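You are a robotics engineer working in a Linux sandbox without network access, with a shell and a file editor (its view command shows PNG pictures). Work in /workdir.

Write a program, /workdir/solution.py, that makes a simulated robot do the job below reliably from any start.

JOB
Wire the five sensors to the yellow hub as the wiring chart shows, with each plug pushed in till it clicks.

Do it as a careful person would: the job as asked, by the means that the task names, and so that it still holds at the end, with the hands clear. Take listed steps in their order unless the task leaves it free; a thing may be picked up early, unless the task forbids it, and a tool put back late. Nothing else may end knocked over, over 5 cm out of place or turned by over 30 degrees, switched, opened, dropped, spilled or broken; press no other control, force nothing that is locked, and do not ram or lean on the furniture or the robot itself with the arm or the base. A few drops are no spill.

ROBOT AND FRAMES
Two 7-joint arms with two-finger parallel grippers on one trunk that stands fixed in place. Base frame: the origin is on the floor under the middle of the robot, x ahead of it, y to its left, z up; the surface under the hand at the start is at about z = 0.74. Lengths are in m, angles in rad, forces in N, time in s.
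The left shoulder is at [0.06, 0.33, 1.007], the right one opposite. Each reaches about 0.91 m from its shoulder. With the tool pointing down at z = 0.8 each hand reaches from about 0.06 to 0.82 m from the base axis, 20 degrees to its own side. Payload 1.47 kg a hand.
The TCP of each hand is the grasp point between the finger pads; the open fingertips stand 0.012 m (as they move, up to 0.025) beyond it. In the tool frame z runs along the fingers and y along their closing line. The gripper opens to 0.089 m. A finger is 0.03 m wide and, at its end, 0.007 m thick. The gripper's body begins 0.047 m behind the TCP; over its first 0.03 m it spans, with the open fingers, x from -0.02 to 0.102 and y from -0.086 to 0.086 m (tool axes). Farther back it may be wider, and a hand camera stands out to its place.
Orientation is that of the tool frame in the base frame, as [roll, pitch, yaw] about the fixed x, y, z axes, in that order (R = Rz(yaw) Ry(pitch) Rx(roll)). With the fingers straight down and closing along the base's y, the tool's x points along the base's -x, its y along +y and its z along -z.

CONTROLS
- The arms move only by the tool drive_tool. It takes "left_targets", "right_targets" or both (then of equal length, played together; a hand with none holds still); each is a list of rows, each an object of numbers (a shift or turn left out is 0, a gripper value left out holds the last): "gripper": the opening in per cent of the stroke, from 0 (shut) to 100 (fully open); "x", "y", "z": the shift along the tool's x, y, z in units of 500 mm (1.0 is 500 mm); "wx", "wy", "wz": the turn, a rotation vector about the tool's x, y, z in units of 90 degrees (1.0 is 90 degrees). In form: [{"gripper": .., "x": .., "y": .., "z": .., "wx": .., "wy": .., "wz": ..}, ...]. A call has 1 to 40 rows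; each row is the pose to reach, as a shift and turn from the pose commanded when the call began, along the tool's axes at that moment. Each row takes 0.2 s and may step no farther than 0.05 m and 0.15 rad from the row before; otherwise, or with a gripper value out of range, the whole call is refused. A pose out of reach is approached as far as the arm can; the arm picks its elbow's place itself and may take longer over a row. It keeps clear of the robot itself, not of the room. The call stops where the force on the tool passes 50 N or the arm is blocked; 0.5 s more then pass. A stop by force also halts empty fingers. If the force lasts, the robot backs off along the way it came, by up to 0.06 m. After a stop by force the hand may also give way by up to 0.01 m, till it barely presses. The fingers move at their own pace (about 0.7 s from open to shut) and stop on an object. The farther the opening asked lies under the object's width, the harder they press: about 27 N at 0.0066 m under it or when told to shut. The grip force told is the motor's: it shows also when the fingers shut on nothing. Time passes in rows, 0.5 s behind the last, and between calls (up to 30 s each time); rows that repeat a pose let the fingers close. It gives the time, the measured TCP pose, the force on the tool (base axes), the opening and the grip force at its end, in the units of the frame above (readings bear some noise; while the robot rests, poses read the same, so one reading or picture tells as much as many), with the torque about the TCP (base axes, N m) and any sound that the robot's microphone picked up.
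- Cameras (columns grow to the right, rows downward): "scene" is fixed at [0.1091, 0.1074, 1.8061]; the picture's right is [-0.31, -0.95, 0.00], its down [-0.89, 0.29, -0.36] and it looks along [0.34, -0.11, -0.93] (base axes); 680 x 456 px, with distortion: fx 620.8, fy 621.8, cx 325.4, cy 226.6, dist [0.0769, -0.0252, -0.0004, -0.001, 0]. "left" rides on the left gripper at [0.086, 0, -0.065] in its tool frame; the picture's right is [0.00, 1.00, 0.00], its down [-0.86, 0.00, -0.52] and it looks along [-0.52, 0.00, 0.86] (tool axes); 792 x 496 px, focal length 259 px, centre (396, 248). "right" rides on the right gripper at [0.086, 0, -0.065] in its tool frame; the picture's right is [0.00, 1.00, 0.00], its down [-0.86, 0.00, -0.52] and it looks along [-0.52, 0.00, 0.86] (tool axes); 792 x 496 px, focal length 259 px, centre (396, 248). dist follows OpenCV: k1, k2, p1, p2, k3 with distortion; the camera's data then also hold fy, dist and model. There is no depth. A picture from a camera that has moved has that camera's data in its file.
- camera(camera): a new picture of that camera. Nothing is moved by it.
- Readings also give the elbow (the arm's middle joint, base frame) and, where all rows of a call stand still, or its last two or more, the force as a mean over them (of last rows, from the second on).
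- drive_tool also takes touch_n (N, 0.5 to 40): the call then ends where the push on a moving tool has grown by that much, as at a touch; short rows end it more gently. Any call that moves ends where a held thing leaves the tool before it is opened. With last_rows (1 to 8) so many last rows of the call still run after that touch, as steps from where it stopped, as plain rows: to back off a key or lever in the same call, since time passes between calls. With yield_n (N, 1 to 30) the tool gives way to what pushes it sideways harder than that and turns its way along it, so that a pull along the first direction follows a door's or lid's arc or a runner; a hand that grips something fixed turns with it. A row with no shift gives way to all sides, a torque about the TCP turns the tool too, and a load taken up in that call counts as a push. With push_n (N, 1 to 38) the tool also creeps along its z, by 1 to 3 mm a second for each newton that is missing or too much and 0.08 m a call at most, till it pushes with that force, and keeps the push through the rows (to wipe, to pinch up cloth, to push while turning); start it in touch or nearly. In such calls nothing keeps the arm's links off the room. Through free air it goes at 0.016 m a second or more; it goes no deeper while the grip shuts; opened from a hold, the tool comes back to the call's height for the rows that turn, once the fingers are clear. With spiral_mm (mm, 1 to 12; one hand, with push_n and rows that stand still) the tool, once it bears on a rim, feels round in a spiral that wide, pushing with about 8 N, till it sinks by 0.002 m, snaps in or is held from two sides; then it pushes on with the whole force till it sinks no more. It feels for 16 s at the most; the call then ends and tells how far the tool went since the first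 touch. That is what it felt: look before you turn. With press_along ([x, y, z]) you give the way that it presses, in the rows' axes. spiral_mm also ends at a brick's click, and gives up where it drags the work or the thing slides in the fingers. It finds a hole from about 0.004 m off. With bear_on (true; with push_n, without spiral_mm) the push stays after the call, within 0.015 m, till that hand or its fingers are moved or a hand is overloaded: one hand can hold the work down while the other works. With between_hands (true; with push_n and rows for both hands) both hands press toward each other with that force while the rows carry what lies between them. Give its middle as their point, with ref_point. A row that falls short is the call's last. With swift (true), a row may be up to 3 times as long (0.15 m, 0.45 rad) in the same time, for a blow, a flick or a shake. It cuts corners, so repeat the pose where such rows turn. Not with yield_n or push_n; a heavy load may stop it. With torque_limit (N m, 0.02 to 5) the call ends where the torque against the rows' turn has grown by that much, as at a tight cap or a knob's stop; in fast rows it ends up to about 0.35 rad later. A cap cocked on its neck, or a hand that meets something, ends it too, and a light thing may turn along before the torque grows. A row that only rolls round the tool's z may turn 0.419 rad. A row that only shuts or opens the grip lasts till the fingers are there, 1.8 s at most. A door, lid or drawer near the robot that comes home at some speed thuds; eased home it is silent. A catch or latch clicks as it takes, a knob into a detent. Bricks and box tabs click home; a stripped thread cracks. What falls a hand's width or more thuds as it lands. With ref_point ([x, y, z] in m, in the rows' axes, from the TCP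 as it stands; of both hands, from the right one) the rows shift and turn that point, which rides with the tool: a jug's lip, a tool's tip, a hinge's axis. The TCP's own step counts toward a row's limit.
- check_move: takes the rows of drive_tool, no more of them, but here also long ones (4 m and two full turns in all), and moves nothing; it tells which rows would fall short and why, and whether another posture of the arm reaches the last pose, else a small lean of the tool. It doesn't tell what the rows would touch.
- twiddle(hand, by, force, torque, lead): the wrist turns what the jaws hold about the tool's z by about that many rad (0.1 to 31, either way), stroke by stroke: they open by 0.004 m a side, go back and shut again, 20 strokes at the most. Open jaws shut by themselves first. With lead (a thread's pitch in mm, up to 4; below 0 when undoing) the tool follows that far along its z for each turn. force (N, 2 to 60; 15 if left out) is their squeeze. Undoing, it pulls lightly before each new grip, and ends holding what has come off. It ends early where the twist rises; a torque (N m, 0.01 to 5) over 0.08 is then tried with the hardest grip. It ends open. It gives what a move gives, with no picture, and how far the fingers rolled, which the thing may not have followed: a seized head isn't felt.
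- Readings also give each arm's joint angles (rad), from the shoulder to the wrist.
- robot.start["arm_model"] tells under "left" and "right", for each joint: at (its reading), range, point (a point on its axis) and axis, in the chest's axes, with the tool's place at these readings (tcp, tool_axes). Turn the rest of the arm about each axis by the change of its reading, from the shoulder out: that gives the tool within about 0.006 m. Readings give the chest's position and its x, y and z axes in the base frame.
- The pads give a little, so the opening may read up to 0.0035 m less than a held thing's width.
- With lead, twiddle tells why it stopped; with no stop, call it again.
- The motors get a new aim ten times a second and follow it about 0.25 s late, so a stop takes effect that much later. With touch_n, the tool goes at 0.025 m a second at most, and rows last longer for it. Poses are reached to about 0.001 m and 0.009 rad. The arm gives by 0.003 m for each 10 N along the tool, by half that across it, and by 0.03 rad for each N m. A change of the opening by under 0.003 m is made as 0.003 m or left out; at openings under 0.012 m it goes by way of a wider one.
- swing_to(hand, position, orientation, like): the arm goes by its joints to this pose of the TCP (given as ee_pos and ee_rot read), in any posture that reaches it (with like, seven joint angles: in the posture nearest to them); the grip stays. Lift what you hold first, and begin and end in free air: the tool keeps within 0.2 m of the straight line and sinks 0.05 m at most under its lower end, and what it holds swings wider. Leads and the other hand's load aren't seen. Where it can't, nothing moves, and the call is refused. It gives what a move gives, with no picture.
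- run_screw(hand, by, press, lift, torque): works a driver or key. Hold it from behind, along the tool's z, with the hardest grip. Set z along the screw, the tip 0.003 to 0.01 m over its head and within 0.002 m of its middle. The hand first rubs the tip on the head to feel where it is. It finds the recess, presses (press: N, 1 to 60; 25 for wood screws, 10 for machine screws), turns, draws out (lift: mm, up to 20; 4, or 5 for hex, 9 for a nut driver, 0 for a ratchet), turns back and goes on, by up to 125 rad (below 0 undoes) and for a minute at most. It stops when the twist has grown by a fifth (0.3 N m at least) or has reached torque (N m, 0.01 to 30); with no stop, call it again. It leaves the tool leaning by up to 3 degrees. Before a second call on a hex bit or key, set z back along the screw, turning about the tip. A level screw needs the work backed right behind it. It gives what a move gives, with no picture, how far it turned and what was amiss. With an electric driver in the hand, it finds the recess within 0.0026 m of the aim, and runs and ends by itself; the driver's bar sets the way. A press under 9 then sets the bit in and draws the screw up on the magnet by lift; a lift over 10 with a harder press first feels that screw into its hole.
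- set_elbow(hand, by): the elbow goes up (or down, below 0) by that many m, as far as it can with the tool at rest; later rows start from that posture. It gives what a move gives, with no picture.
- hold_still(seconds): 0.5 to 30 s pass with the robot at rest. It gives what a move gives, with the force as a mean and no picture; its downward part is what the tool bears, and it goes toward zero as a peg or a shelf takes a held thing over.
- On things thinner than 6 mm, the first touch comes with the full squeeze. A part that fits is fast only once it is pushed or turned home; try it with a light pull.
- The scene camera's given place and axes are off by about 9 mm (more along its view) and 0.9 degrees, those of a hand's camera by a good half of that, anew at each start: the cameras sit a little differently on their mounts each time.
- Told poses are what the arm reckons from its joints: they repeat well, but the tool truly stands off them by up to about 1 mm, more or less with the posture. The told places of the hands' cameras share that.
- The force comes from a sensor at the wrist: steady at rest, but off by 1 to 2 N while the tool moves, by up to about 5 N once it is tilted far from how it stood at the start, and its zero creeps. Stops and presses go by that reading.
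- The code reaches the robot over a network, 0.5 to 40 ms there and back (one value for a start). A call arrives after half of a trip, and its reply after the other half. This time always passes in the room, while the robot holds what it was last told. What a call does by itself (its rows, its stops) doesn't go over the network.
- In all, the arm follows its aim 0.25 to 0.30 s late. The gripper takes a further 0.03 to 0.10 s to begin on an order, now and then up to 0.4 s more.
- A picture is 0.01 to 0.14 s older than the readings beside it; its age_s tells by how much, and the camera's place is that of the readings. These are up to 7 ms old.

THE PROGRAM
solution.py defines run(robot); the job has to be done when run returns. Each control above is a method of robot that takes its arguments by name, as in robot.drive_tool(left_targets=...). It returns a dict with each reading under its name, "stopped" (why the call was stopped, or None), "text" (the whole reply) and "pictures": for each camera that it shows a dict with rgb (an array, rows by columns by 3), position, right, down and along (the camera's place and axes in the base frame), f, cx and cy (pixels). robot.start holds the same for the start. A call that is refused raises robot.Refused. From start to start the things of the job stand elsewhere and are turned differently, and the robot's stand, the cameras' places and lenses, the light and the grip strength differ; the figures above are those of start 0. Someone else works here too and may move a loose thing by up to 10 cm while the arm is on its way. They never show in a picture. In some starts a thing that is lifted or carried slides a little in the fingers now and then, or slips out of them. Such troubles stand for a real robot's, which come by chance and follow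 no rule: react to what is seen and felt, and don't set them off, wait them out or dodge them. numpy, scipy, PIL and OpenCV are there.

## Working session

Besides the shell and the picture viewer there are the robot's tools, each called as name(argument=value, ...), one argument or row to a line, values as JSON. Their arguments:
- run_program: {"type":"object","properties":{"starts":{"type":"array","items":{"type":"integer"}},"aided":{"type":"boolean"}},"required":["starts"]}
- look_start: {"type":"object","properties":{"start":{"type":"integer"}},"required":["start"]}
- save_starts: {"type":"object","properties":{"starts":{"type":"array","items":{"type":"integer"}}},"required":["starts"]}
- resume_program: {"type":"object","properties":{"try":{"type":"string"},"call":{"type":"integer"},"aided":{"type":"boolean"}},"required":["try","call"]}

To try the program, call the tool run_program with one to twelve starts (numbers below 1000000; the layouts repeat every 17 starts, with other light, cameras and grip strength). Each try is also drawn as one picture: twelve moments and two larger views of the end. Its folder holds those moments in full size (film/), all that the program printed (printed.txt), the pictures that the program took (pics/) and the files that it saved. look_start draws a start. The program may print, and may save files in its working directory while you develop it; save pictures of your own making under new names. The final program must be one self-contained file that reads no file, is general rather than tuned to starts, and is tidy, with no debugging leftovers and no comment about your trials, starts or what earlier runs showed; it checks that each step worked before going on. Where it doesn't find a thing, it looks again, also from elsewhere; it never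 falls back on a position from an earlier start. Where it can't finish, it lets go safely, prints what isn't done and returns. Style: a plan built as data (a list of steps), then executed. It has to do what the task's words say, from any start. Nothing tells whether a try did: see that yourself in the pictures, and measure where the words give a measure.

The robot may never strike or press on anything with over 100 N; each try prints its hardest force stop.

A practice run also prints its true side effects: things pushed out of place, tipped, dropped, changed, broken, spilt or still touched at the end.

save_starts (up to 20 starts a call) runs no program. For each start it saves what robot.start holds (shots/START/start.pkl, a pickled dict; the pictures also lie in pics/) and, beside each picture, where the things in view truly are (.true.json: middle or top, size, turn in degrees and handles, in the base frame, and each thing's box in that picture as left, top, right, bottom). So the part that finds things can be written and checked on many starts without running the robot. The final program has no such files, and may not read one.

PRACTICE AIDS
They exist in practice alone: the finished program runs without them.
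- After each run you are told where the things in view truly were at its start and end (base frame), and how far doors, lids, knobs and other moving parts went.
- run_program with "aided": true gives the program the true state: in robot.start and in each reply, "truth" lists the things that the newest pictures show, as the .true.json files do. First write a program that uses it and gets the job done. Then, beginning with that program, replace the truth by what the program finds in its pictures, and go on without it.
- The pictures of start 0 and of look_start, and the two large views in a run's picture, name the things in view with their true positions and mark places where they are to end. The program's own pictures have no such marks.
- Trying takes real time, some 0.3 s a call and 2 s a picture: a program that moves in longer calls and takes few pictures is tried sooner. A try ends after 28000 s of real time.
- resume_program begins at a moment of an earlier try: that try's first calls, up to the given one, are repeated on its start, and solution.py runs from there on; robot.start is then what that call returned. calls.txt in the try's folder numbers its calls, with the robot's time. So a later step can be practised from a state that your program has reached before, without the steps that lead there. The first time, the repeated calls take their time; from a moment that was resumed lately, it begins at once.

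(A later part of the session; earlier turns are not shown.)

```bash
cd /workdir/runs; grep -h "^from\|shut\|Error" 015_start1/log.txt | sed 's/array//g' | cut -c1-100 | paste - - | head -14;  grep -h "^from\|Error" 015_start3/log.txt | sed 's/array//g' | cut -c1-100; for s in 0 2 13; do echo == $s; grep -v "  pic" 015_start$s/log.txt | sed -n '9,200p' | cut -c1-130 | sed "s/     t=[0-9.]* {[^}]*} //; s/ gf [0-9.]*//" | head -50; done
```

```text
from shut -1.0 0.0148 ((0.015), (17.2)) 0.0148 17.2
from shut -0.5 0.0148 ((0.015), (1.7)) 0.0148 2.2
from shut -0.25 0.0148 ((0.015), (2.2)) 0.0148 1.4
from shut 0 0.0148 ((0.015), (0.)) 0.0148 0.1
from shut 0.15 0.0148 ((0.015), (0.)) 0.0148 0.1
from shut 0.3 0.0148 ((0.015), (0.)) 0.0148 0.1
from shut 0.45 0.0148 ((0.015), (0.)) 0.0148 0.0
from shut 0.6 0.0148 ((0.015), (0.)) 0.0148 0.0
from shut 0.3 0.0148 ((0.015), (0.)) 0.0148 0.0
from shut 0.15 0.0148 ((0.015), (0.)) 0.0148 0.1
from shut 0 0.0148 ((0.015), (0.)) 0.0148 0.1
from open 0.3 0.0148 0.1
from open 0.15 0.0148 0.0
from open 0 0.0148 0.1
from open -0.25 0.0148 2.0
from open -0.5 0.0148 2.3
== 0
  closed w=0.0147 gf=27.2 held [ 5.369  0.322 47.761] plug z 0.7473 <gr [0.397, 0.203, 0.748] h177 t90> [0.  0.4 0.7]
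  hover socket 6 heading 270 slide -0.2 hole [0.2 0.6 0. ]
  OFFSET 0 LEAN 0 zero [ 1.7 -0.5  0.3]
tip [-0.6 -0.5 -2.7] true [ 0. -0. -2.] tilt 1 lean -30.2 F [ 1.  -0.8  0.6]  
tip [-0.6 -0.4 -2.5] true [ 0. -0. -2.] tilt 1 lean -30.4 F [ 0.6 -3.   2.7]  
tip [-0.7 -0.5 -3.7] true [ 0. -0. -3.] tilt 1 lean -30.0 F [ 0.8 -1.6  4.5]  
tip [-0.6 -0.4 -4.3] true [ 0. -0. -4.] tilt 0 lean -30.0 F [ 0.8 -1.6  6.1]  
tip [-0.8 -0.6 -6. ] true [ 0. -0. -6.] tilt 0 lean -30.3 F [ 0.7 -1.3  7.2]  
tip [-0.8 -0.6 -6.3] true [ 0. -0. -6.] tilt 0 lean -30.3 F [ 0.5 -0.8  8.9]  
tip [-0.6 -0.5 -6.8] true [ 0. -0. -6.] tilt 0 lean -29.9 F [ 2.1  0.7 10.6]  
tip [-0.7 -0.6 -7.5] true [ 0. -0. -7.] tilt 0 lean -30.2 F [ 2.6  1.2 12.8]  
tip [-0.6 -0.7 -7.9] true [ 0. -0. -7.] tilt 0 lean -30.3 F [ 3.2  0.8 14.3]  
tip [ -1.1  -0.9 -12.1] true [  0.  -0. -11.] tilt 1 lean -29.9 F [ 3.9  2.2 12.1] snap 
  RESULT True 1.1
     !! drive_tool pop None
  out <gr [0.544, 0.0, 0.816] h269 t3> 0.0147
  OFFSET 0 LEAN 2 zero [ 1.1 -0.4 -0.1]
tip [ 0.1  0.4 -0.3] true [ 0.  1. -1.] tilt 5 lean -28.2 F [ 1.  -0.4  1. ]  
tip [ 0.1  0.4 -0.2] true [ 0.  1. -1.] tilt 4 lean -28.3 F [ 0.7 -1.7  4.2]  
tip [ 0.2  0.6 -0.2] true [ 0.  1. -1.] tilt 4 lean -28.3 F [ 0.2 -2.1  5.7]  
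  RESULT False -0.0
  out <gr [0.545, 0.0, 0.817] h269 t5> 0.0147
  OFFSET 0 LEAN -2 zero [ 1.6 -0.6  0.1]
tip [-0.7  0.4 -0.4] true [ 1.  1. -1.] tilt 1 lean -32.3 F [ 1.6 -0.6  0.7]  
tip [-0.6  0.3 -0.3] true [ 1.  1. -1.] tilt 1 lean -32.5 F [ 1.8 -0.7  3.2]  
tip [-0.6  0.4 -0.4] true [ 1.  1. -1.] tilt 1 lean -32.2 F [ 0.3 -2.5  6.8]  
  RESULT False 0.0
  out <gr [0.544, -0.001, 0.817] h269 t1> 0.0147
  OFFSET 0 LEAN 4 zero [ 1.4 -0.2  0.4]
tip [-0.1  0.6 -0.4] true [-1.  1. -1.] tilt 7 lean -26.2 F [ 1.3 -0.4  0.2]  
tip [-0.   0.6 -0.4] true [-1.  1. -1.] tilt 6 lean -26.2 F [ 0.7 -1.7  3.6]  
tip [ 0.   0.6 -0.3] true [-1.  1. -1.] tilt 6 lean -26.4 F [ 0.2 -2.7  7.3]  
  RESULT False -0.1
  out <gr [0.545, 0.001, 0.816] h269 t7> 0.0147
  OFFSET 0 LEAN -4 zero [ 1.7 -0.2  0.1]
tip [-1.1 -0.9 -0.6] true [ 1. -0. -1.] tilt 3 lean -34.3 F [ 0.7 -1.   0.2]  
tip [-1.1 -0.6 -1.5] true [ 1. -0. -2.] tilt 3 lean -34.4 F [ 0.8 -1.3  2.1]  
tip [-1.1 -0.7 -2.8] true [ 1. -0. -3.] tilt 3 lean -34.0 F [ 0.1 -1.1  4.4]  
tip [-1.1 -0.9 -3.6] true [ 1. -0. -4.] tilt 3 lean -34.1 F [ 0.9 -0.4  4.4]  
tip [-1.2 -1.  -5.2] true [ 1. -0. -5.] tilt 3 lean -34.1 F [1.7 1.1 6.1]  
tip [-1.2 -1.  -5.2] true [ 1. -0. -6.] tilt 3 lean -34.4 F [3.  1.2 7.9]  
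tip [-1.3 -0.8 -6. ] true [ 1. -0. -6.] tilt 3 lean -34.1 F [ 2.1  0.4 10.9]  
tip [-1.4 -0.7 -6.3] true [ 1. -0. -7.] tilt 3 lean -34.5 F [ 2.  -0.8 14. ]  
tip [-1.4 -0.6 -6.7] true [ 1. -0. -7.] tilt 3 lean -34.2 F [ 1.2 -0.5 15. ]  
tip [-1.4 -0.7 -7.1] true [ 1. -0. -7.] tilt 3 lean -34.2 F [ 1.  -1.3 18.1]  
tip [ -1.7  -0.9 -11.3] true [  0.  -0. -12.] tilt 0 lean -31.9 F [ 2.5  2.2 11.7] snap 
  RESULT True 2.2
     !! drive_tool pop None
  out <gr [0.542, -0.003, 0.814] h270 t3> 0.0147
  OFFSET 0 LEAN 0 zero [ 1.8 -0.9 -0.8]
== 2
  closed w=0.0147 gf=27.7 held [ 5.757 -0.02  48.081] plug z 0.7472 <gr [0.395, 0.086, 0.748] h173 t90> [-0.8 -0.6  0.8]
  hover socket 1 heading 320 slide 1.2 hole [-0.04   0.717  0.   ]
  OFFSET 0 LEAN 0 zero [-0.116  0.294 -0.1  ]
tip [-0.1  0.2 -1.1] true [ 0.  0. -1.] tilt 1 lean -30.3 F [-0.3  0.1  0. ]  
tip [-0.   0.3 -1. ] true [ 0.  0. -1.] tilt 1 lean -30.5 F [-1.1 -2.1  4.8]  
tip [-0.1  0.3 -1.1] true [ 0.  0. -1.] tilt 1 lean -30.3 F [-1.5 -2.4  6.8]  
  RESULT False -0.0
  out <gr [0.484, -0.081, 0.821] h319 t1> 0.0147
  OFFSET 0 LEAN 2 zero [-0.269  0.166  0.1  ]
tip [-0.4  0.3 -1.4] true [-1.  1. -1.] tilt 2 lean -28.5 F [-0.4 -0.   0.2]  
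tip [-0.4  0.4 -1.4] true [-1.  1. -1.] tilt 2 lean -28.6 F [-0.6 -1.7  4.4]  
tip [-0.5 -0.5 -3.5] true [-1. -0. -3.] tilt 2 lean -28.3 F [-1.2 -2.7  3.6]  
tip [-0.3 -0.7 -5.8] true [-1. -1. -5.] tilt 3 lean -28.1 F [-1.1 -3.9  5.2]  
tip [-0.3 -0.8 -6.2] true [-1. -1. -6.] tilt 2 lean -28.4 F [-0.9 -4.4  7.3]  
tip [-0.3 -0.7 -6.8] true [-1. -1. -6.] tilt 2 lean -28.2 F [-0.4 -3.1  9.8]  
tip [-0.3 -0.7 -7.3] true [-1. -1. -7.] tilt 3 lean -28.1 F [ 0.7 -0.8 10.8]  
tip [-0.5 -0.7 -7.7] true [-1. -1. -7.] tilt 2 lean -28.3 F [ 0.2 -0.9 13.6]  
tip [-0.5 -0.8 -8.1] true [-1. -0. -7.] tilt 2 lean -28.7 F [ 1.2  1.4 14.5]  
tip [ -0.2  -0.8 -11.8] true [ -1.  -1. -11.] tilt 3 lean -28.2 F [ 1.1  4.6 10.9] snap 
  RESULT True 2.1
     !! drive_tool pop None
  out <gr [0.483, -0.084, 0.819] h321 t4> 0.0152
  OFFSET 0 LEAN -2 zero [-0.615  0.267 -0.1  ]
tip [-0.7  0.2 -0.4] true [ 1.  1. -1.] tilt 2 lean -32.3 F [-0.5  0.4  0.4]  
tip [-0.6  0.1 -0.4] true [ 1.  1. -1.] tilt 2 lean -32.4 F [-0.9 -1.1  4.8]  
tip [-0.7  0.3 -0.4] true [ 1.  1. -1.] tilt 1 lean -32.6 F [-1.2 -1.8  6.8]  
  RESULT False -0.0
  out <gr [0.485, -0.081, 0.822] h320 t1> 0.0152
  OFFSET 0 LEAN 4 zero [-0.321  0.383  0.   ]
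tip [ 0.3  0.  -0.7] true [-1.  1. -1.] tilt 6 lean -26.2 F [-0.5  0.1  0.2]  
tip [ 0.2  0.1 -0.6] true [-1.  1. -1.] tilt 6 lean -26.4 F [-1.  -1.5  4.6]  
tip [ 0.2  0.1 -0.7] true [-1.  1. -1.] tilt 6 lean -26.4 F [-1.8 -2.5  7. ]  
  RESULT False 0.0
  out <gr [0.483, -0.081, 0.821] h320 t6> 0.0147
  OFFSET 0 LEAN -4 zero [-0.309  0.524  0.2  ]
tip [-0.   0.6 -0.8] true [ 2.  1. -0.] tilt 2 lean -34.3 F [-0.3  0.1  0.3]  
tip [ 0.   0.6 -0.8] true [ 2.  1. -0.] tilt 2 lean -34.4 F [-0.9 -1.4  4.3]  
tip [ 0.   0.7 -0.9] true [ 2.  1. -0.] tilt 2 lean -34.2 F [-0.6 -1.4  8.3]  
  RESULT False 0.0
  out <gr [0.486, -0.082, 0.82] h320 t2> 0.0147
  OFFSET 0 LEAN 0 zero [-0.358 -0.04  -0.1  ]
tip [-0.2  0.3 -0.7] true [ 0.  0. -1.] tilt 2 lean -30.4 F [-0.5  0.1  0.3]  
tip [-0.2  0.3 -0.8] true [ 0.  0. -1.] tilt 2 lean -30.3 F [-1.  -1.1  4.9]  
tip [-0.3  0.4 -0.8] true [ 1.  1. -1.] tilt 2 lean -30.5 F [-1.3 -2.2  6.5]  
  RESULT False 0.1
  out <gr [0.485, -0.081, 0.821] h320 t2> 0.0147
== 13
  closed w=0.0148 gf=27.9 held [ 6.119  0.582 48.638] plug z 0.7472 <pu [0.479, -0.361, 0.748] h204 t90> [-1.3  0.5  0.8]
  hover socket 9 heading 50 slide 2.0 hole [-0.514  1.226  0.   ]
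  OFFSET 0 LEAN 0 zero [0.012 0.141 0.   ]
tip [-0.5 -0.6 -1.5] true [-1. -1. -2.] tilt 2 lean -30.2 F [ 0.  -0.6  0.5]  
tip [-0.5 -0.6 -1.6] true [-1. -1. -2.] tilt 2 lean -30.8 F [-0.8 -1.5  2.9]  
tip [-0.4 -0.9 -2.8] true [-1. -1. -3.] tilt 2 lean -30.7 F [-1.6 -0.1  5.1]  
tip [-0.4 -1.  -4.9] true [-1. -1. -5.] tilt 2 lean -30.1 F [-0.5 -1.1  5. ]  
tip [-0.7 -0.9 -5.2] true [-1. -1. -6.] tilt 2 lean -30.5 F [-0.3 -0.4  8.3]  
tip [-0.6 -1.1 -5.7] true [-0. -1. -6.] tilt 2 lean -30.6 F [-0.5  0.6 10.1]  
tip [-0.4 -1.2 -6.4] true [-1. -1. -7.] tilt 2 lean -30.2 F [-0.2  0.6 12.4]  
tip [-0.5 -1.3 -6.8] true [-0. -1. -7.] tilt 2 lean -30.3 F [ 0.7 -0.1 13.8]  
tip [ -0.3  -1.5 -10.9] true [ -0.  -1. -11.] tilt 2 lean -30.2 F [ 1.8 -0.8 10.8] snap 
  RESULT True 1.3
     !! drive_tool pop None
  out <pu [0.594, -0.198, 0.815] h46 t5> 0.0148
  OFFSET 0 LEAN 2 zero [ 0.346 -0.101  0.   ]
tip [ 0.  -0.2 -0.8] true [ 0.  0. -1.] tilt 7 lean -28.4 F [-0.1  0.1  0.6]  
tip [-0.  -0.1 -0.8] true [ 0.  0. -1.] tilt 7 lean -28.5 F [-0.7  0.7  4.2]  
tip [ 0.  -0.1 -0.9] true [ 0.  0. -1.] tilt 7 lean -28.3 F [-0.3  0.2  6.6]  
  RESULT False 0.0
  out <pu [0.593, -0.199, 0.816] h46 t7> 0.0148
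  OFFSET 0 LEAN -2 zero [ 0.064 -0.077  0.3  ]
tip [-0.2  0.1 -0.7] true [ 1.  1. -1.] tilt 3 lean -32.2 F [ 0.1 -0.2  0.5]  
tip [-0.1  0.2 -0.9] true [ 2. -0. -1.] tilt 3 lean -32.6 F [-0.1  1.4  4.6]  
tip [-0.3  0.2 -0.9] true [ 2. -0. -1.] tilt 3 lean -32.6 F [-1.9  1.2  7.6]  
  RESULT False 0.2
  out <pu [0.593, -0.198, 0.816] h46 t3> 0.0148
  OFFSET 0 LEAN 4 zero [0. 0. 0.]
tip [ 0.1 -0.4 -1.5] true [-1. -1. -1.] tilt 9 lean -26.4 F [ 0.4 -0.2  0.4]  
tip [ 0.2 -0.3 -1.6] true [-1. -1. -1.] tilt 9 lean -26.4 F [-0.8  0.9  3.9]  
tip [ 0.2 -0.3 -1.6] true [-1. -1. -1.] tilt 9 lean -26.5 F [-1.8  1.6  7.3]  
  RESULT False 0.1
  out <pu [0.593, -0.2, 0.817] h46 t9> 0.0148
  OFFSET 0 LEAN -4 zero [0.294 0.116 0.2  ]
tip [ 0.   0.  -0.3] true [2. 1. 0.] tilt 1 lean -34.2 F [0.4 0.  0.4]  
tip [ 0.2  0.  -0.2] true [2. 1. 0.] tilt 1 lean -34.7 F [0.2 0.3 3.4]  
tip [ 0.1  0.  -0.3] true [ 2.  1. -1.] tilt 1 lean -34.4 F [0.4 0.2 6.8]  
  RESULT False 0.0
  out <pu [0.593, -0.198, 0.816] h46 t1> 0.0148
  OFFSET 0 LEAN 0 zero [-0.077 -0.064 -0.1  ]
tip [ 0.3  0.  -1. ] true [ 1.  1. -1.] tilt 5 lean -30.2 F [0.3 0.3 0.4]  
tip [ 0.4  0.  -1. ] true [ 1.  1. -1.] tilt 5 lean -30.3 F [-0.7  0.8  3.8]  
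tip [ 0.4 -0.  -1. ] true [ 1.  1. -1.] tilt 5 lean -30.6 F [-1.   1.1  7.3]  
  RESULT False -0.0
  out <pu [0.593, -0.198, 0.816] h46 t5> 0.0148
```

```bash
cd /workdir; cat dev/build.sh; wc -l dev/src/*; ls runs | tail -20
```

```text
#!/bin/bash
# usage: build.sh tail.py  -> /workdir/solution.py
cd /workdir/dev/src; cat [a-g]*_*.py "$@" > /workdir/solution.py; python3 -m py_compile /workdir/solution.py && wc -l /workdir/solution.py; rm -rf /workdir/__pycache__
  103 dev/src/a_base.py
  156 dev/src/b_arm.py
  114 dev/src/c_world.py
   87 dev/src/d1_view.py
  119 dev/src/d2_board.py
   79 dev/src/d3_chart.py
  165 dev/src/d4_plugs.py
  145 dev/src/e_plan.py
  104 dev/src/f1_cell.py
   89 dev/src/f2_survey.py
  158 dev/src/f3_wiring.py
   51 dev/src/g_run.py
   48 dev/src/z_e1.py
   78 dev/src/z_head.py
   17 dev/src/z_sur.py
 1513 total
012_start1
013_start34
013_start35
013_start36
013_start37
013_start39
013_start43
013_start44
013_start46
013_start48
013_start50
014_start0
014_start13
014_start3
014_start9
015_start0
015_start1
015_start13
015_start2
015_start3
```

```bash
cd /workdir/dev/src; cat a_base.py b_arm.py c_world.py
```

```text
"""Wire five sensors to the yellow hub as the wiring chart shows.

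Every hand pose used here keeps the closing line level, so it is given by a place, a heading (where
the hand camera stands, seen from the fingers) and a lean (fingers toward the camera's side if > 0).
"""
from dataclasses import dataclass, field, replace
from functools import cached_property

import cv2
import numpy as np
from scipy.ndimage import gaussian_filter1d, map_coordinates
from scipy.optimize import least_squares, linear_sum_assignment
from scipy.spatial.transform import Rotation

UP = np.array([0.0, 0.0, 1.0])
TABLE = 0.74
HEADINGS = np.radians(np.arange(0.0, 360.0, 10.0))

# The plug, measured from its tip.
PLUG_RADIUS = 0.0075
NUT = (0.011, 0.023)
SEATED_DEPTH = 0.011

# The board in its own frame: the origin lies under the middle port, x points away from the robot.
ROW = np.arange(2.0, -3.0, -1.0)
SOCKETS = np.array([(-0.1097, 0.068 * k, 0.788) for k in ROW] + [(0.0, 0.05 * k, 0.7835) for k in ROW])
LABELS = np.array([(-0.1685, 0.068 * k, 0.7487) for k in ROW] + [(-0.0228, 0.05 * k, 0.7746) for k in ROW])
LABEL_HALVES = [(0.009, 0.0265)] * 5 + [(0.009, 0.0095)] * 5
PLATE = (-0.194, 0.035, -0.18, 0.18, 0.7485)
HUB = (-0.038, 0.016, -0.133, 0.133, 0.775)
SENSORS = [(-0.146, -0.095, y - 0.016, y + 0.016, 0.781) for y in SOCKETS[:5, 1]]

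# The hand in its tool frame.
STROKE = 0.089
FINGER_END = 0.0253
FINGER_HALF = 0.015


class Trouble(Exception):
    """A move or a check did not work out."""


def unit(v):
    v = np.asarray(v, float)
    return v / np.linalg.norm(v, axis=-1, keepdims=True)


def turn(vector):
    return Rotation.from_rotvec(vector).as_matrix()


def wrap(angle):
    return (angle + np.pi) % (2 * np.pi) - np.pi


def level(heading):
    """The level unit vector of a heading."""
    return np.stack([np.cos(heading), np.sin(heading), np.zeros_like(heading)], -1)


def bearing(v):
    return np.arctan2(v[..., 1], v[..., 0])


def frame(heading, lean):
    """The tool's axes as columns."""
    heading, lean = np.broadcast_arrays(np.asarray(heading, float), np.asarray(lean, float))
    ahead, s, c = level(heading), np.sin(lean)[..., None], np.cos(lean)[..., None]
    x, z = c * ahead + s * UP, s * ahead - c * UP
    return np.stack([x, np.cross(z, x), z], -1)


def angles(axes):
    """Heading and lean of the tool's axes."""
    return wrap(bearing(axes[..., 1]) + np.pi / 2), np.arctan2(axes[..., 2, 0], -axes[..., 2, 2])


def apply(axes, v):
    return np.einsum("...ij,...j->...i", axes, v)


def grid(*ranges):
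    return np.stack(np.meshgrid(*ranges, indexing="ij"), -1).reshape(-1, len(ranges))


def spread(low, high, step):
    return np.linspace(low, high, int(np.ceil((high - low) / step)) + 1)


def climb(score, start, steps, halvings=4):
    """Pattern search: the parameters near start with the best score, and that score."""
    best, steps = np.array(start, float), np.array(steps, float)
    moves = grid(*[[0, -1, 1] if step else [0] for step in steps])
    for _ in range(60):
        scores = score(best + moves * steps)
        best += moves[scores.argmax()] * steps
        if scores.argmax() == 0:
            steps, halvings = steps / 2, halvings - 1
            if halvings < 0:
                break
    return best, scores.max()


# ---------------------------------------------------------------- arms

class Chain:
    """Kinematics of one arm, for many postures at once."""

    REST = np.array([0.5, 0.3, -0.3, 1.7, 0.0, 1.3, 0.0])
    STIFFNESS = np.array([0.3, 0.1, 0.6, 0.0, 0.3, 0.05, 0.0])
    MARGIN_LOW = np.array([0.4, 0.4, 0.4, 0.7, 0.4, 0.4, 0.45])
    MARGIN_HIGH = np.array([0.4, 0.4, 0.4, 0.4, 0.4, 0.4, 0.45])

    def __init__(self, start, side):
        model = start["arm_model"][side]
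        chest, origin = np.array(start["chest axes"], float).T, np.array(start["chest position"], float)
        self.at = np.array(model["at"])
        self.low, self.high = np.array(model["range"]).T
        self.points = np.array(model["point"]) @ chest.T + origin
        self.axes = unit(np.array(model["axis"]) @ chest.T)
        self.tcp = chest @ model["tcp"] + origin
        self.tool = Rotation.from_matrix(chest @ np.array(model["tool_axes"]).T).as_matrix()
        self.skew = np.array([np.cross(np.eye(3), axis) for axis in self.axes])

    def forward(self, q):
        """Tool place, tool axes, joint places and joint axes."""
        d = np.atleast_2d(q) - self.at
        rot, shift = np.tile(np.eye(3), (len(d), 1, 1)), np.zeros((len(d), 3))
        points, axes = np.empty((2, len(d), 7, 3))
        s, c = np.sin(d)[..., None, None], 1 - np.cos(d)[..., None, None]
        for i, skew in enumerate(self.skew):
            points[:, i], axes[:, i] = rot @ self.points[i] + shift, rot @ self.axes[i]
            rot = rot @ (np.eye(3) + s[:, i] * skew + c[:, i] * (skew @ skew))
            shift = points[:, i] - rot @ self.points[i]
        return rot @ self.tcp + shift, rot @ self.tool, points, axes

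    def excess(self, q):
        return q - np.clip(q, self.low + self.MARGIN_LOW, self.high - self.MARGIN_HIGH)

    def solve(self, places, axes, seeds, rounds=32):
        """Postures that reach the poses, and their strain (infinite where a pose is out of reach)."""
        q = np.array(np.broadcast_to(seeds, (len(places), 7)), float)
        for k in range(rounds):
            tcp, tool, points, hinges = self.forward(q)
            twist = Rotation.from_matrix(axes @ tool.transpose(0, 2, 1)).as_rotvec()
            miss = np.hstack([places - tcp, 0.2 * twist])
            columns = np.concatenate([np.cross(hinges, tcp[:, None] - points), 0.2 * hinges], 2)
            jacobian = columns.transpose(0, 2, 1)
            pull = (0.4 * self.STIFFNESS * (self.REST - q) - self.excess(q)) * (k < rounds - 6)
            rest = (miss - apply(jacobian, pull))[..., None]
            step = pull + (columns @ np.linalg.solve(jacobian @ columns + 2e-4 * np.eye(6), rest))[..., 0]
            step *= np.minimum(1, 0.4 / (np.abs(step).max(1, keepdims=True) + 1e-9))
            q = np.clip(q + step, self.low + 0.08, self.high - 0.08)
        strain = (self.STIFFNESS * (q - self.REST) ** 2 + 12 * self.excess(q) ** 2).sum(1)
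        return q, np.where(np.linalg.norm(miss, axis=1) < 0.001, strain, np.inf)

    def postures(self, places, axes):
        """Two postures a pose, one for each way round that the wrist may roll: index, posture, strain."""
        index = np.repeat(np.arange(len(places)), 2)
        seeds = np.tile(self.REST, (len(index), 1))
        seeds[:, 6] = np.tile([-2.2, 2.2], len(places))
        q, strain = self.solve(places[index], axes[index], seeds)
        keep = np.isfinite(strain)
        keep[1::2] &= ~keep[::2] | (np.abs(q[1::2] - q[::2]).max(1) > 0.5)
        return index[keep], q[keep], strain[keep]

    def yaw_between(self, a, b):
        """How far the heading turns on the way from one posture to another."""
        headings = np.unwrap(angles(self.forward(np.linspace(a, b, 16))[1])[0])
        return headings[-1] - headings[0]


class Arm:
    """One arm with its gripper."""

    def __init__(self, robot, side, readings):
        self.robot, self.side, self.readings = robot, side, readings
        self.sign = 1 if side == "left" else -1
        self.chain = Chain(robot.start, side)
        self.sounds = []
        self.mount = np.zeros(6)
        self.cast = table_cast(View(robot.start["pictures"][side]))

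    def read(self, name):
        return np.array(self.readings[f"{self.side}_{name}"], float)

    @property
    def place(self):
        return self.read("ee_pos")

    @property
    def axes(self):
        return Rotation.from_euler("xyz", self.read("ee_rot")).as_matrix()

    @property
    def joints(self):
        return self.read("joint angles")

    def call(self, control, **arguments):
        try:
            reply = getattr(self.robot, control)(**arguments)
        except self.robot.Refused as refusal:
            raise Trouble(f"{control} was refused: {refusal}") from None
        self.readings.update(reply)
        self.sounds.append(str(reply.get("heard") or ""))
        return reply

    def send(self, rows, **options):
        return self.call("drive_tool", **{f"{self.side}_targets": rows}, **options)

    def drive(self, *poses, step=0.04, swivel=0.13, opening=None, **options):
        """Go through (place, axes) poses in straight lines. Returns why it stopped early, or None."""
        path, place, axes = [], self.place, self.axes
        for goal, goal_axes in poses:
            twist = Rotation.from_matrix(axes.T @ goal_axes).as_rotvec()
            count = int(max(np.linalg.norm(goal - place) / step, np.linalg.norm(twist) / swivel)) + 1
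            path += [(place + (goal - place) * t, axes @ turn(twist * t)) for t in np.arange(1, count + 1) / count]
            place, axes = goal, goal_axes
        for first in range(0, len(path), 40):
            origin, inverse = self.place, self.axes.T
            rows = []
            for place, axes in path[first:first + 40]:
                twist = Rotation.from_matrix(inverse @ axes).as_rotvec()
                values = np.r_[inverse @ (place - origin) / 0.5, twist / (np.pi / 2)]
                rows.append(dict(zip(("x", "y", "z", "wx", "wy", "wz"), values.tolist())))
            if opening is not None:
                rows[0]["gripper"] = 100 * opening / STROKE
            stopped = self.send(rows, **options)["stopped"]
            if stopped:
                return stopped
        return None

    def go(self, *poses, **options):
        """Like drive, but the last pose has to be reached."""
        stopped = self.drive(*poses, **options)
        if np.linalg.norm(self.place - poses[-1][0]) > 0.006:
            raise Trouble(f"the {self.side} hand fell short ({stopped})")

    def shift(self, by, **options):
        return self.drive((self.place + by, self.axes), **options)

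    def swing(self, q):
        (place,), (axes,), _, _ = self.chain.forward(q)
        self.call("swing_to", hand=self.side, position=place.tolist(), like=q.tolist(),
                  orientation=Rotation.from_matrix(axes).as_euler("xyz").tolist())
        if np.linalg.norm(self.place - place) > 0.015:
            raise Trouble(f"the {self.side} arm did not finish its swing")

    def grip(self, opening):
        self.send([{"gripper": 100 * opening / STROKE}])

    def heard(self, sound, since):
        return any(sound in sounds for sounds in self.sounds[since:])

    @property
    def holds_plug(self):
        return 0.011 < self.read("width") < 0.0175


# ---------------------------------------------------------------- the things

@dataclass(eq=False)
class Plug:
    """Where a plug's tip is and which way it points."""
    tip: np.ndarray
    way: np.ndarray
    hue: float = 0.0
    match: float = 1.0

    def at(self, s):
        return self.tip - np.asarray(s)[..., None] * self.way

    @property
    def middle(self):
        return self.at(0.028)

    @property
    def flat(self):
        return abs(self.way[2]) + abs(self.tip[2] - TABLE - PLUG_RADIUS) < 1e-6

    def __getitem__(self, index):
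        return Plug(self.tip[index], self.way[index], self.hue)

    def balls(self):
        return np.column_stack([self.at(spread(0.004, 0.05, 0.008)), np.full(7, PLUG_RADIUS)])

    def gaps(self, points, length=0.05):
        """How far each point lies from the axis between the tip and the given length, seen from above."""
        way, offsets = self.way[..., None, :2], points[:, :2] - self.tip[..., None, :2]
        along = np.clip((offsets * way).sum(-1, keepdims=True), -length, 0)
        return np.linalg.norm(offsets - along * way, axis=-1)


@dataclass(eq=False)
class Lead:
    """A lead: its loose plugs and the spots of table that it covers as last seen, and the sockets that it is in."""
    hue: float
    loose: list
    spots: np.ndarray = field(default_factory=lambda: np.zeros((0, 3)))
    sockets: list = field(default_factory=list)


@dataclass
class Board:
    x: float
    y: float
    yaw: float

    def world(self, points):
        return np.asarray(points) @ turn(self.yaw * UP).T + [self.x, self.y, 0]

    def local(self, points):
        return (np.asarray(points) - [self.x, self.y, 0]) @ turn(self.yaw * UP)

    def socket(self, index):
        return self.world(SOCKETS[index])

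    def balls(self):
        """The board's top faces and sockets as rows of x, y, z and radius."""
        tops = [grid(spread(x0, x1, 0.016), spread(y0, y1, 0.016), [z]) for x0, x1, y0, y1, z in [PLATE, HUB] + SENSORS]
        tops = np.vstack(tops)
        return np.vstack([np.column_stack([self.world(tops), np.zeros(len(tops))]),
                          np.column_stack([self.world(SOCKETS - 0.006 * UP), np.full(10, 0.007)])])

    def gap(self, points):
        """How far points lie from the plate, seen from above."""
        xy = self.local(points)[..., :2]
        return np.linalg.norm(xy - np.clip(xy, PLATE[0:4:2], PLATE[1:4:2]), axis=-1)


def hand_boxes(opening):
    """The hand as boxes (low and high corners) in the half y > 0 of its tool frame."""
    h = opening / 2
    return np.array([
        [(-FINGER_HALF, h, 0.0), (FINGER_HALF, h + 0.009, FINGER_END)],
        [(-FINGER_HALF, h, -0.02), (FINGER_HALF, h + 0.017, 0.0)],
        [(-0.018, -1, -0.035), (0.018, h + 0.032, -0.02)],
        [(-0.022, -1, -0.08), (0.022, 0.055 + 0.7 * h, -0.035)],
        [(-0.038, -1, -0.15), (0.038, 0.055, -0.08)],
        [(-0.060, -1, -0.14), (0.0, 0.03, -0.095)],
        [(0.070, -1, -0.082), (0.102, 0.02, -0.049)],
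        [(0.030, -1, -0.125), (0.092, 0.015, -0.075)],
        [(-0.048, -1, -0.29), (0.048, 0.055, -0.15)]])


def clearance(places, axes, opening, balls, reach=0.06):
    """The gap, up to reach, between the hand at each pose and the nearest ball, or between its body and the table."""
    boxes = hand_boxes(opening).astype(np.float32)
    sinks = np.minimum(*(axes[:, None, 2, ::2] * boxes[2:, corner, ::2] for corner in (0, 1))).sum(2).min(1)
    gaps = np.minimum(reach, places[:, 2] + sinks - TABLE)
    for i, (place, tool) in enumerate(zip(places, axes)):
        local = ((balls[:, :3] - place) @ tool).astype(np.float32)
        local[:, 1] = np.abs(local[:, 1])
        near = (local < [0.102 + reach, 0.09 + reach, FINGER_END + reach]).all(1) & (local[:, 0] > -0.06 - reach)
        if near.any():
            local = local[near, None]
            distance = np.linalg.norm(local - np.clip(local, boxes[:, 0], boxes[:, 1]), axis=2).min(1)
            gaps[i] = min(gaps[i], (distance - balls[near, 3]).min())
    return gaps


def arm_clearance(chain, q, balls):
    """The gap between forearm and wrist in each posture and the table or the nearest of the balls."""
    points = chain.forward(q)[2]
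    along = np.linspace(0, 1, 6)[:, None]
    bones = points[:, None, 3] * (1 - along) + points[:, None, 5] * along
    gaps = bones[..., 2].min(1) - TABLE
    high = balls[balls[:, 2] > TABLE + 0.06, :3]
    if len(high):
        gaps = np.minimum(gaps, np.linalg.norm(bones[:, :, None] - high, axis=3).min((1, 2)))
    return gaps - 0.065
```

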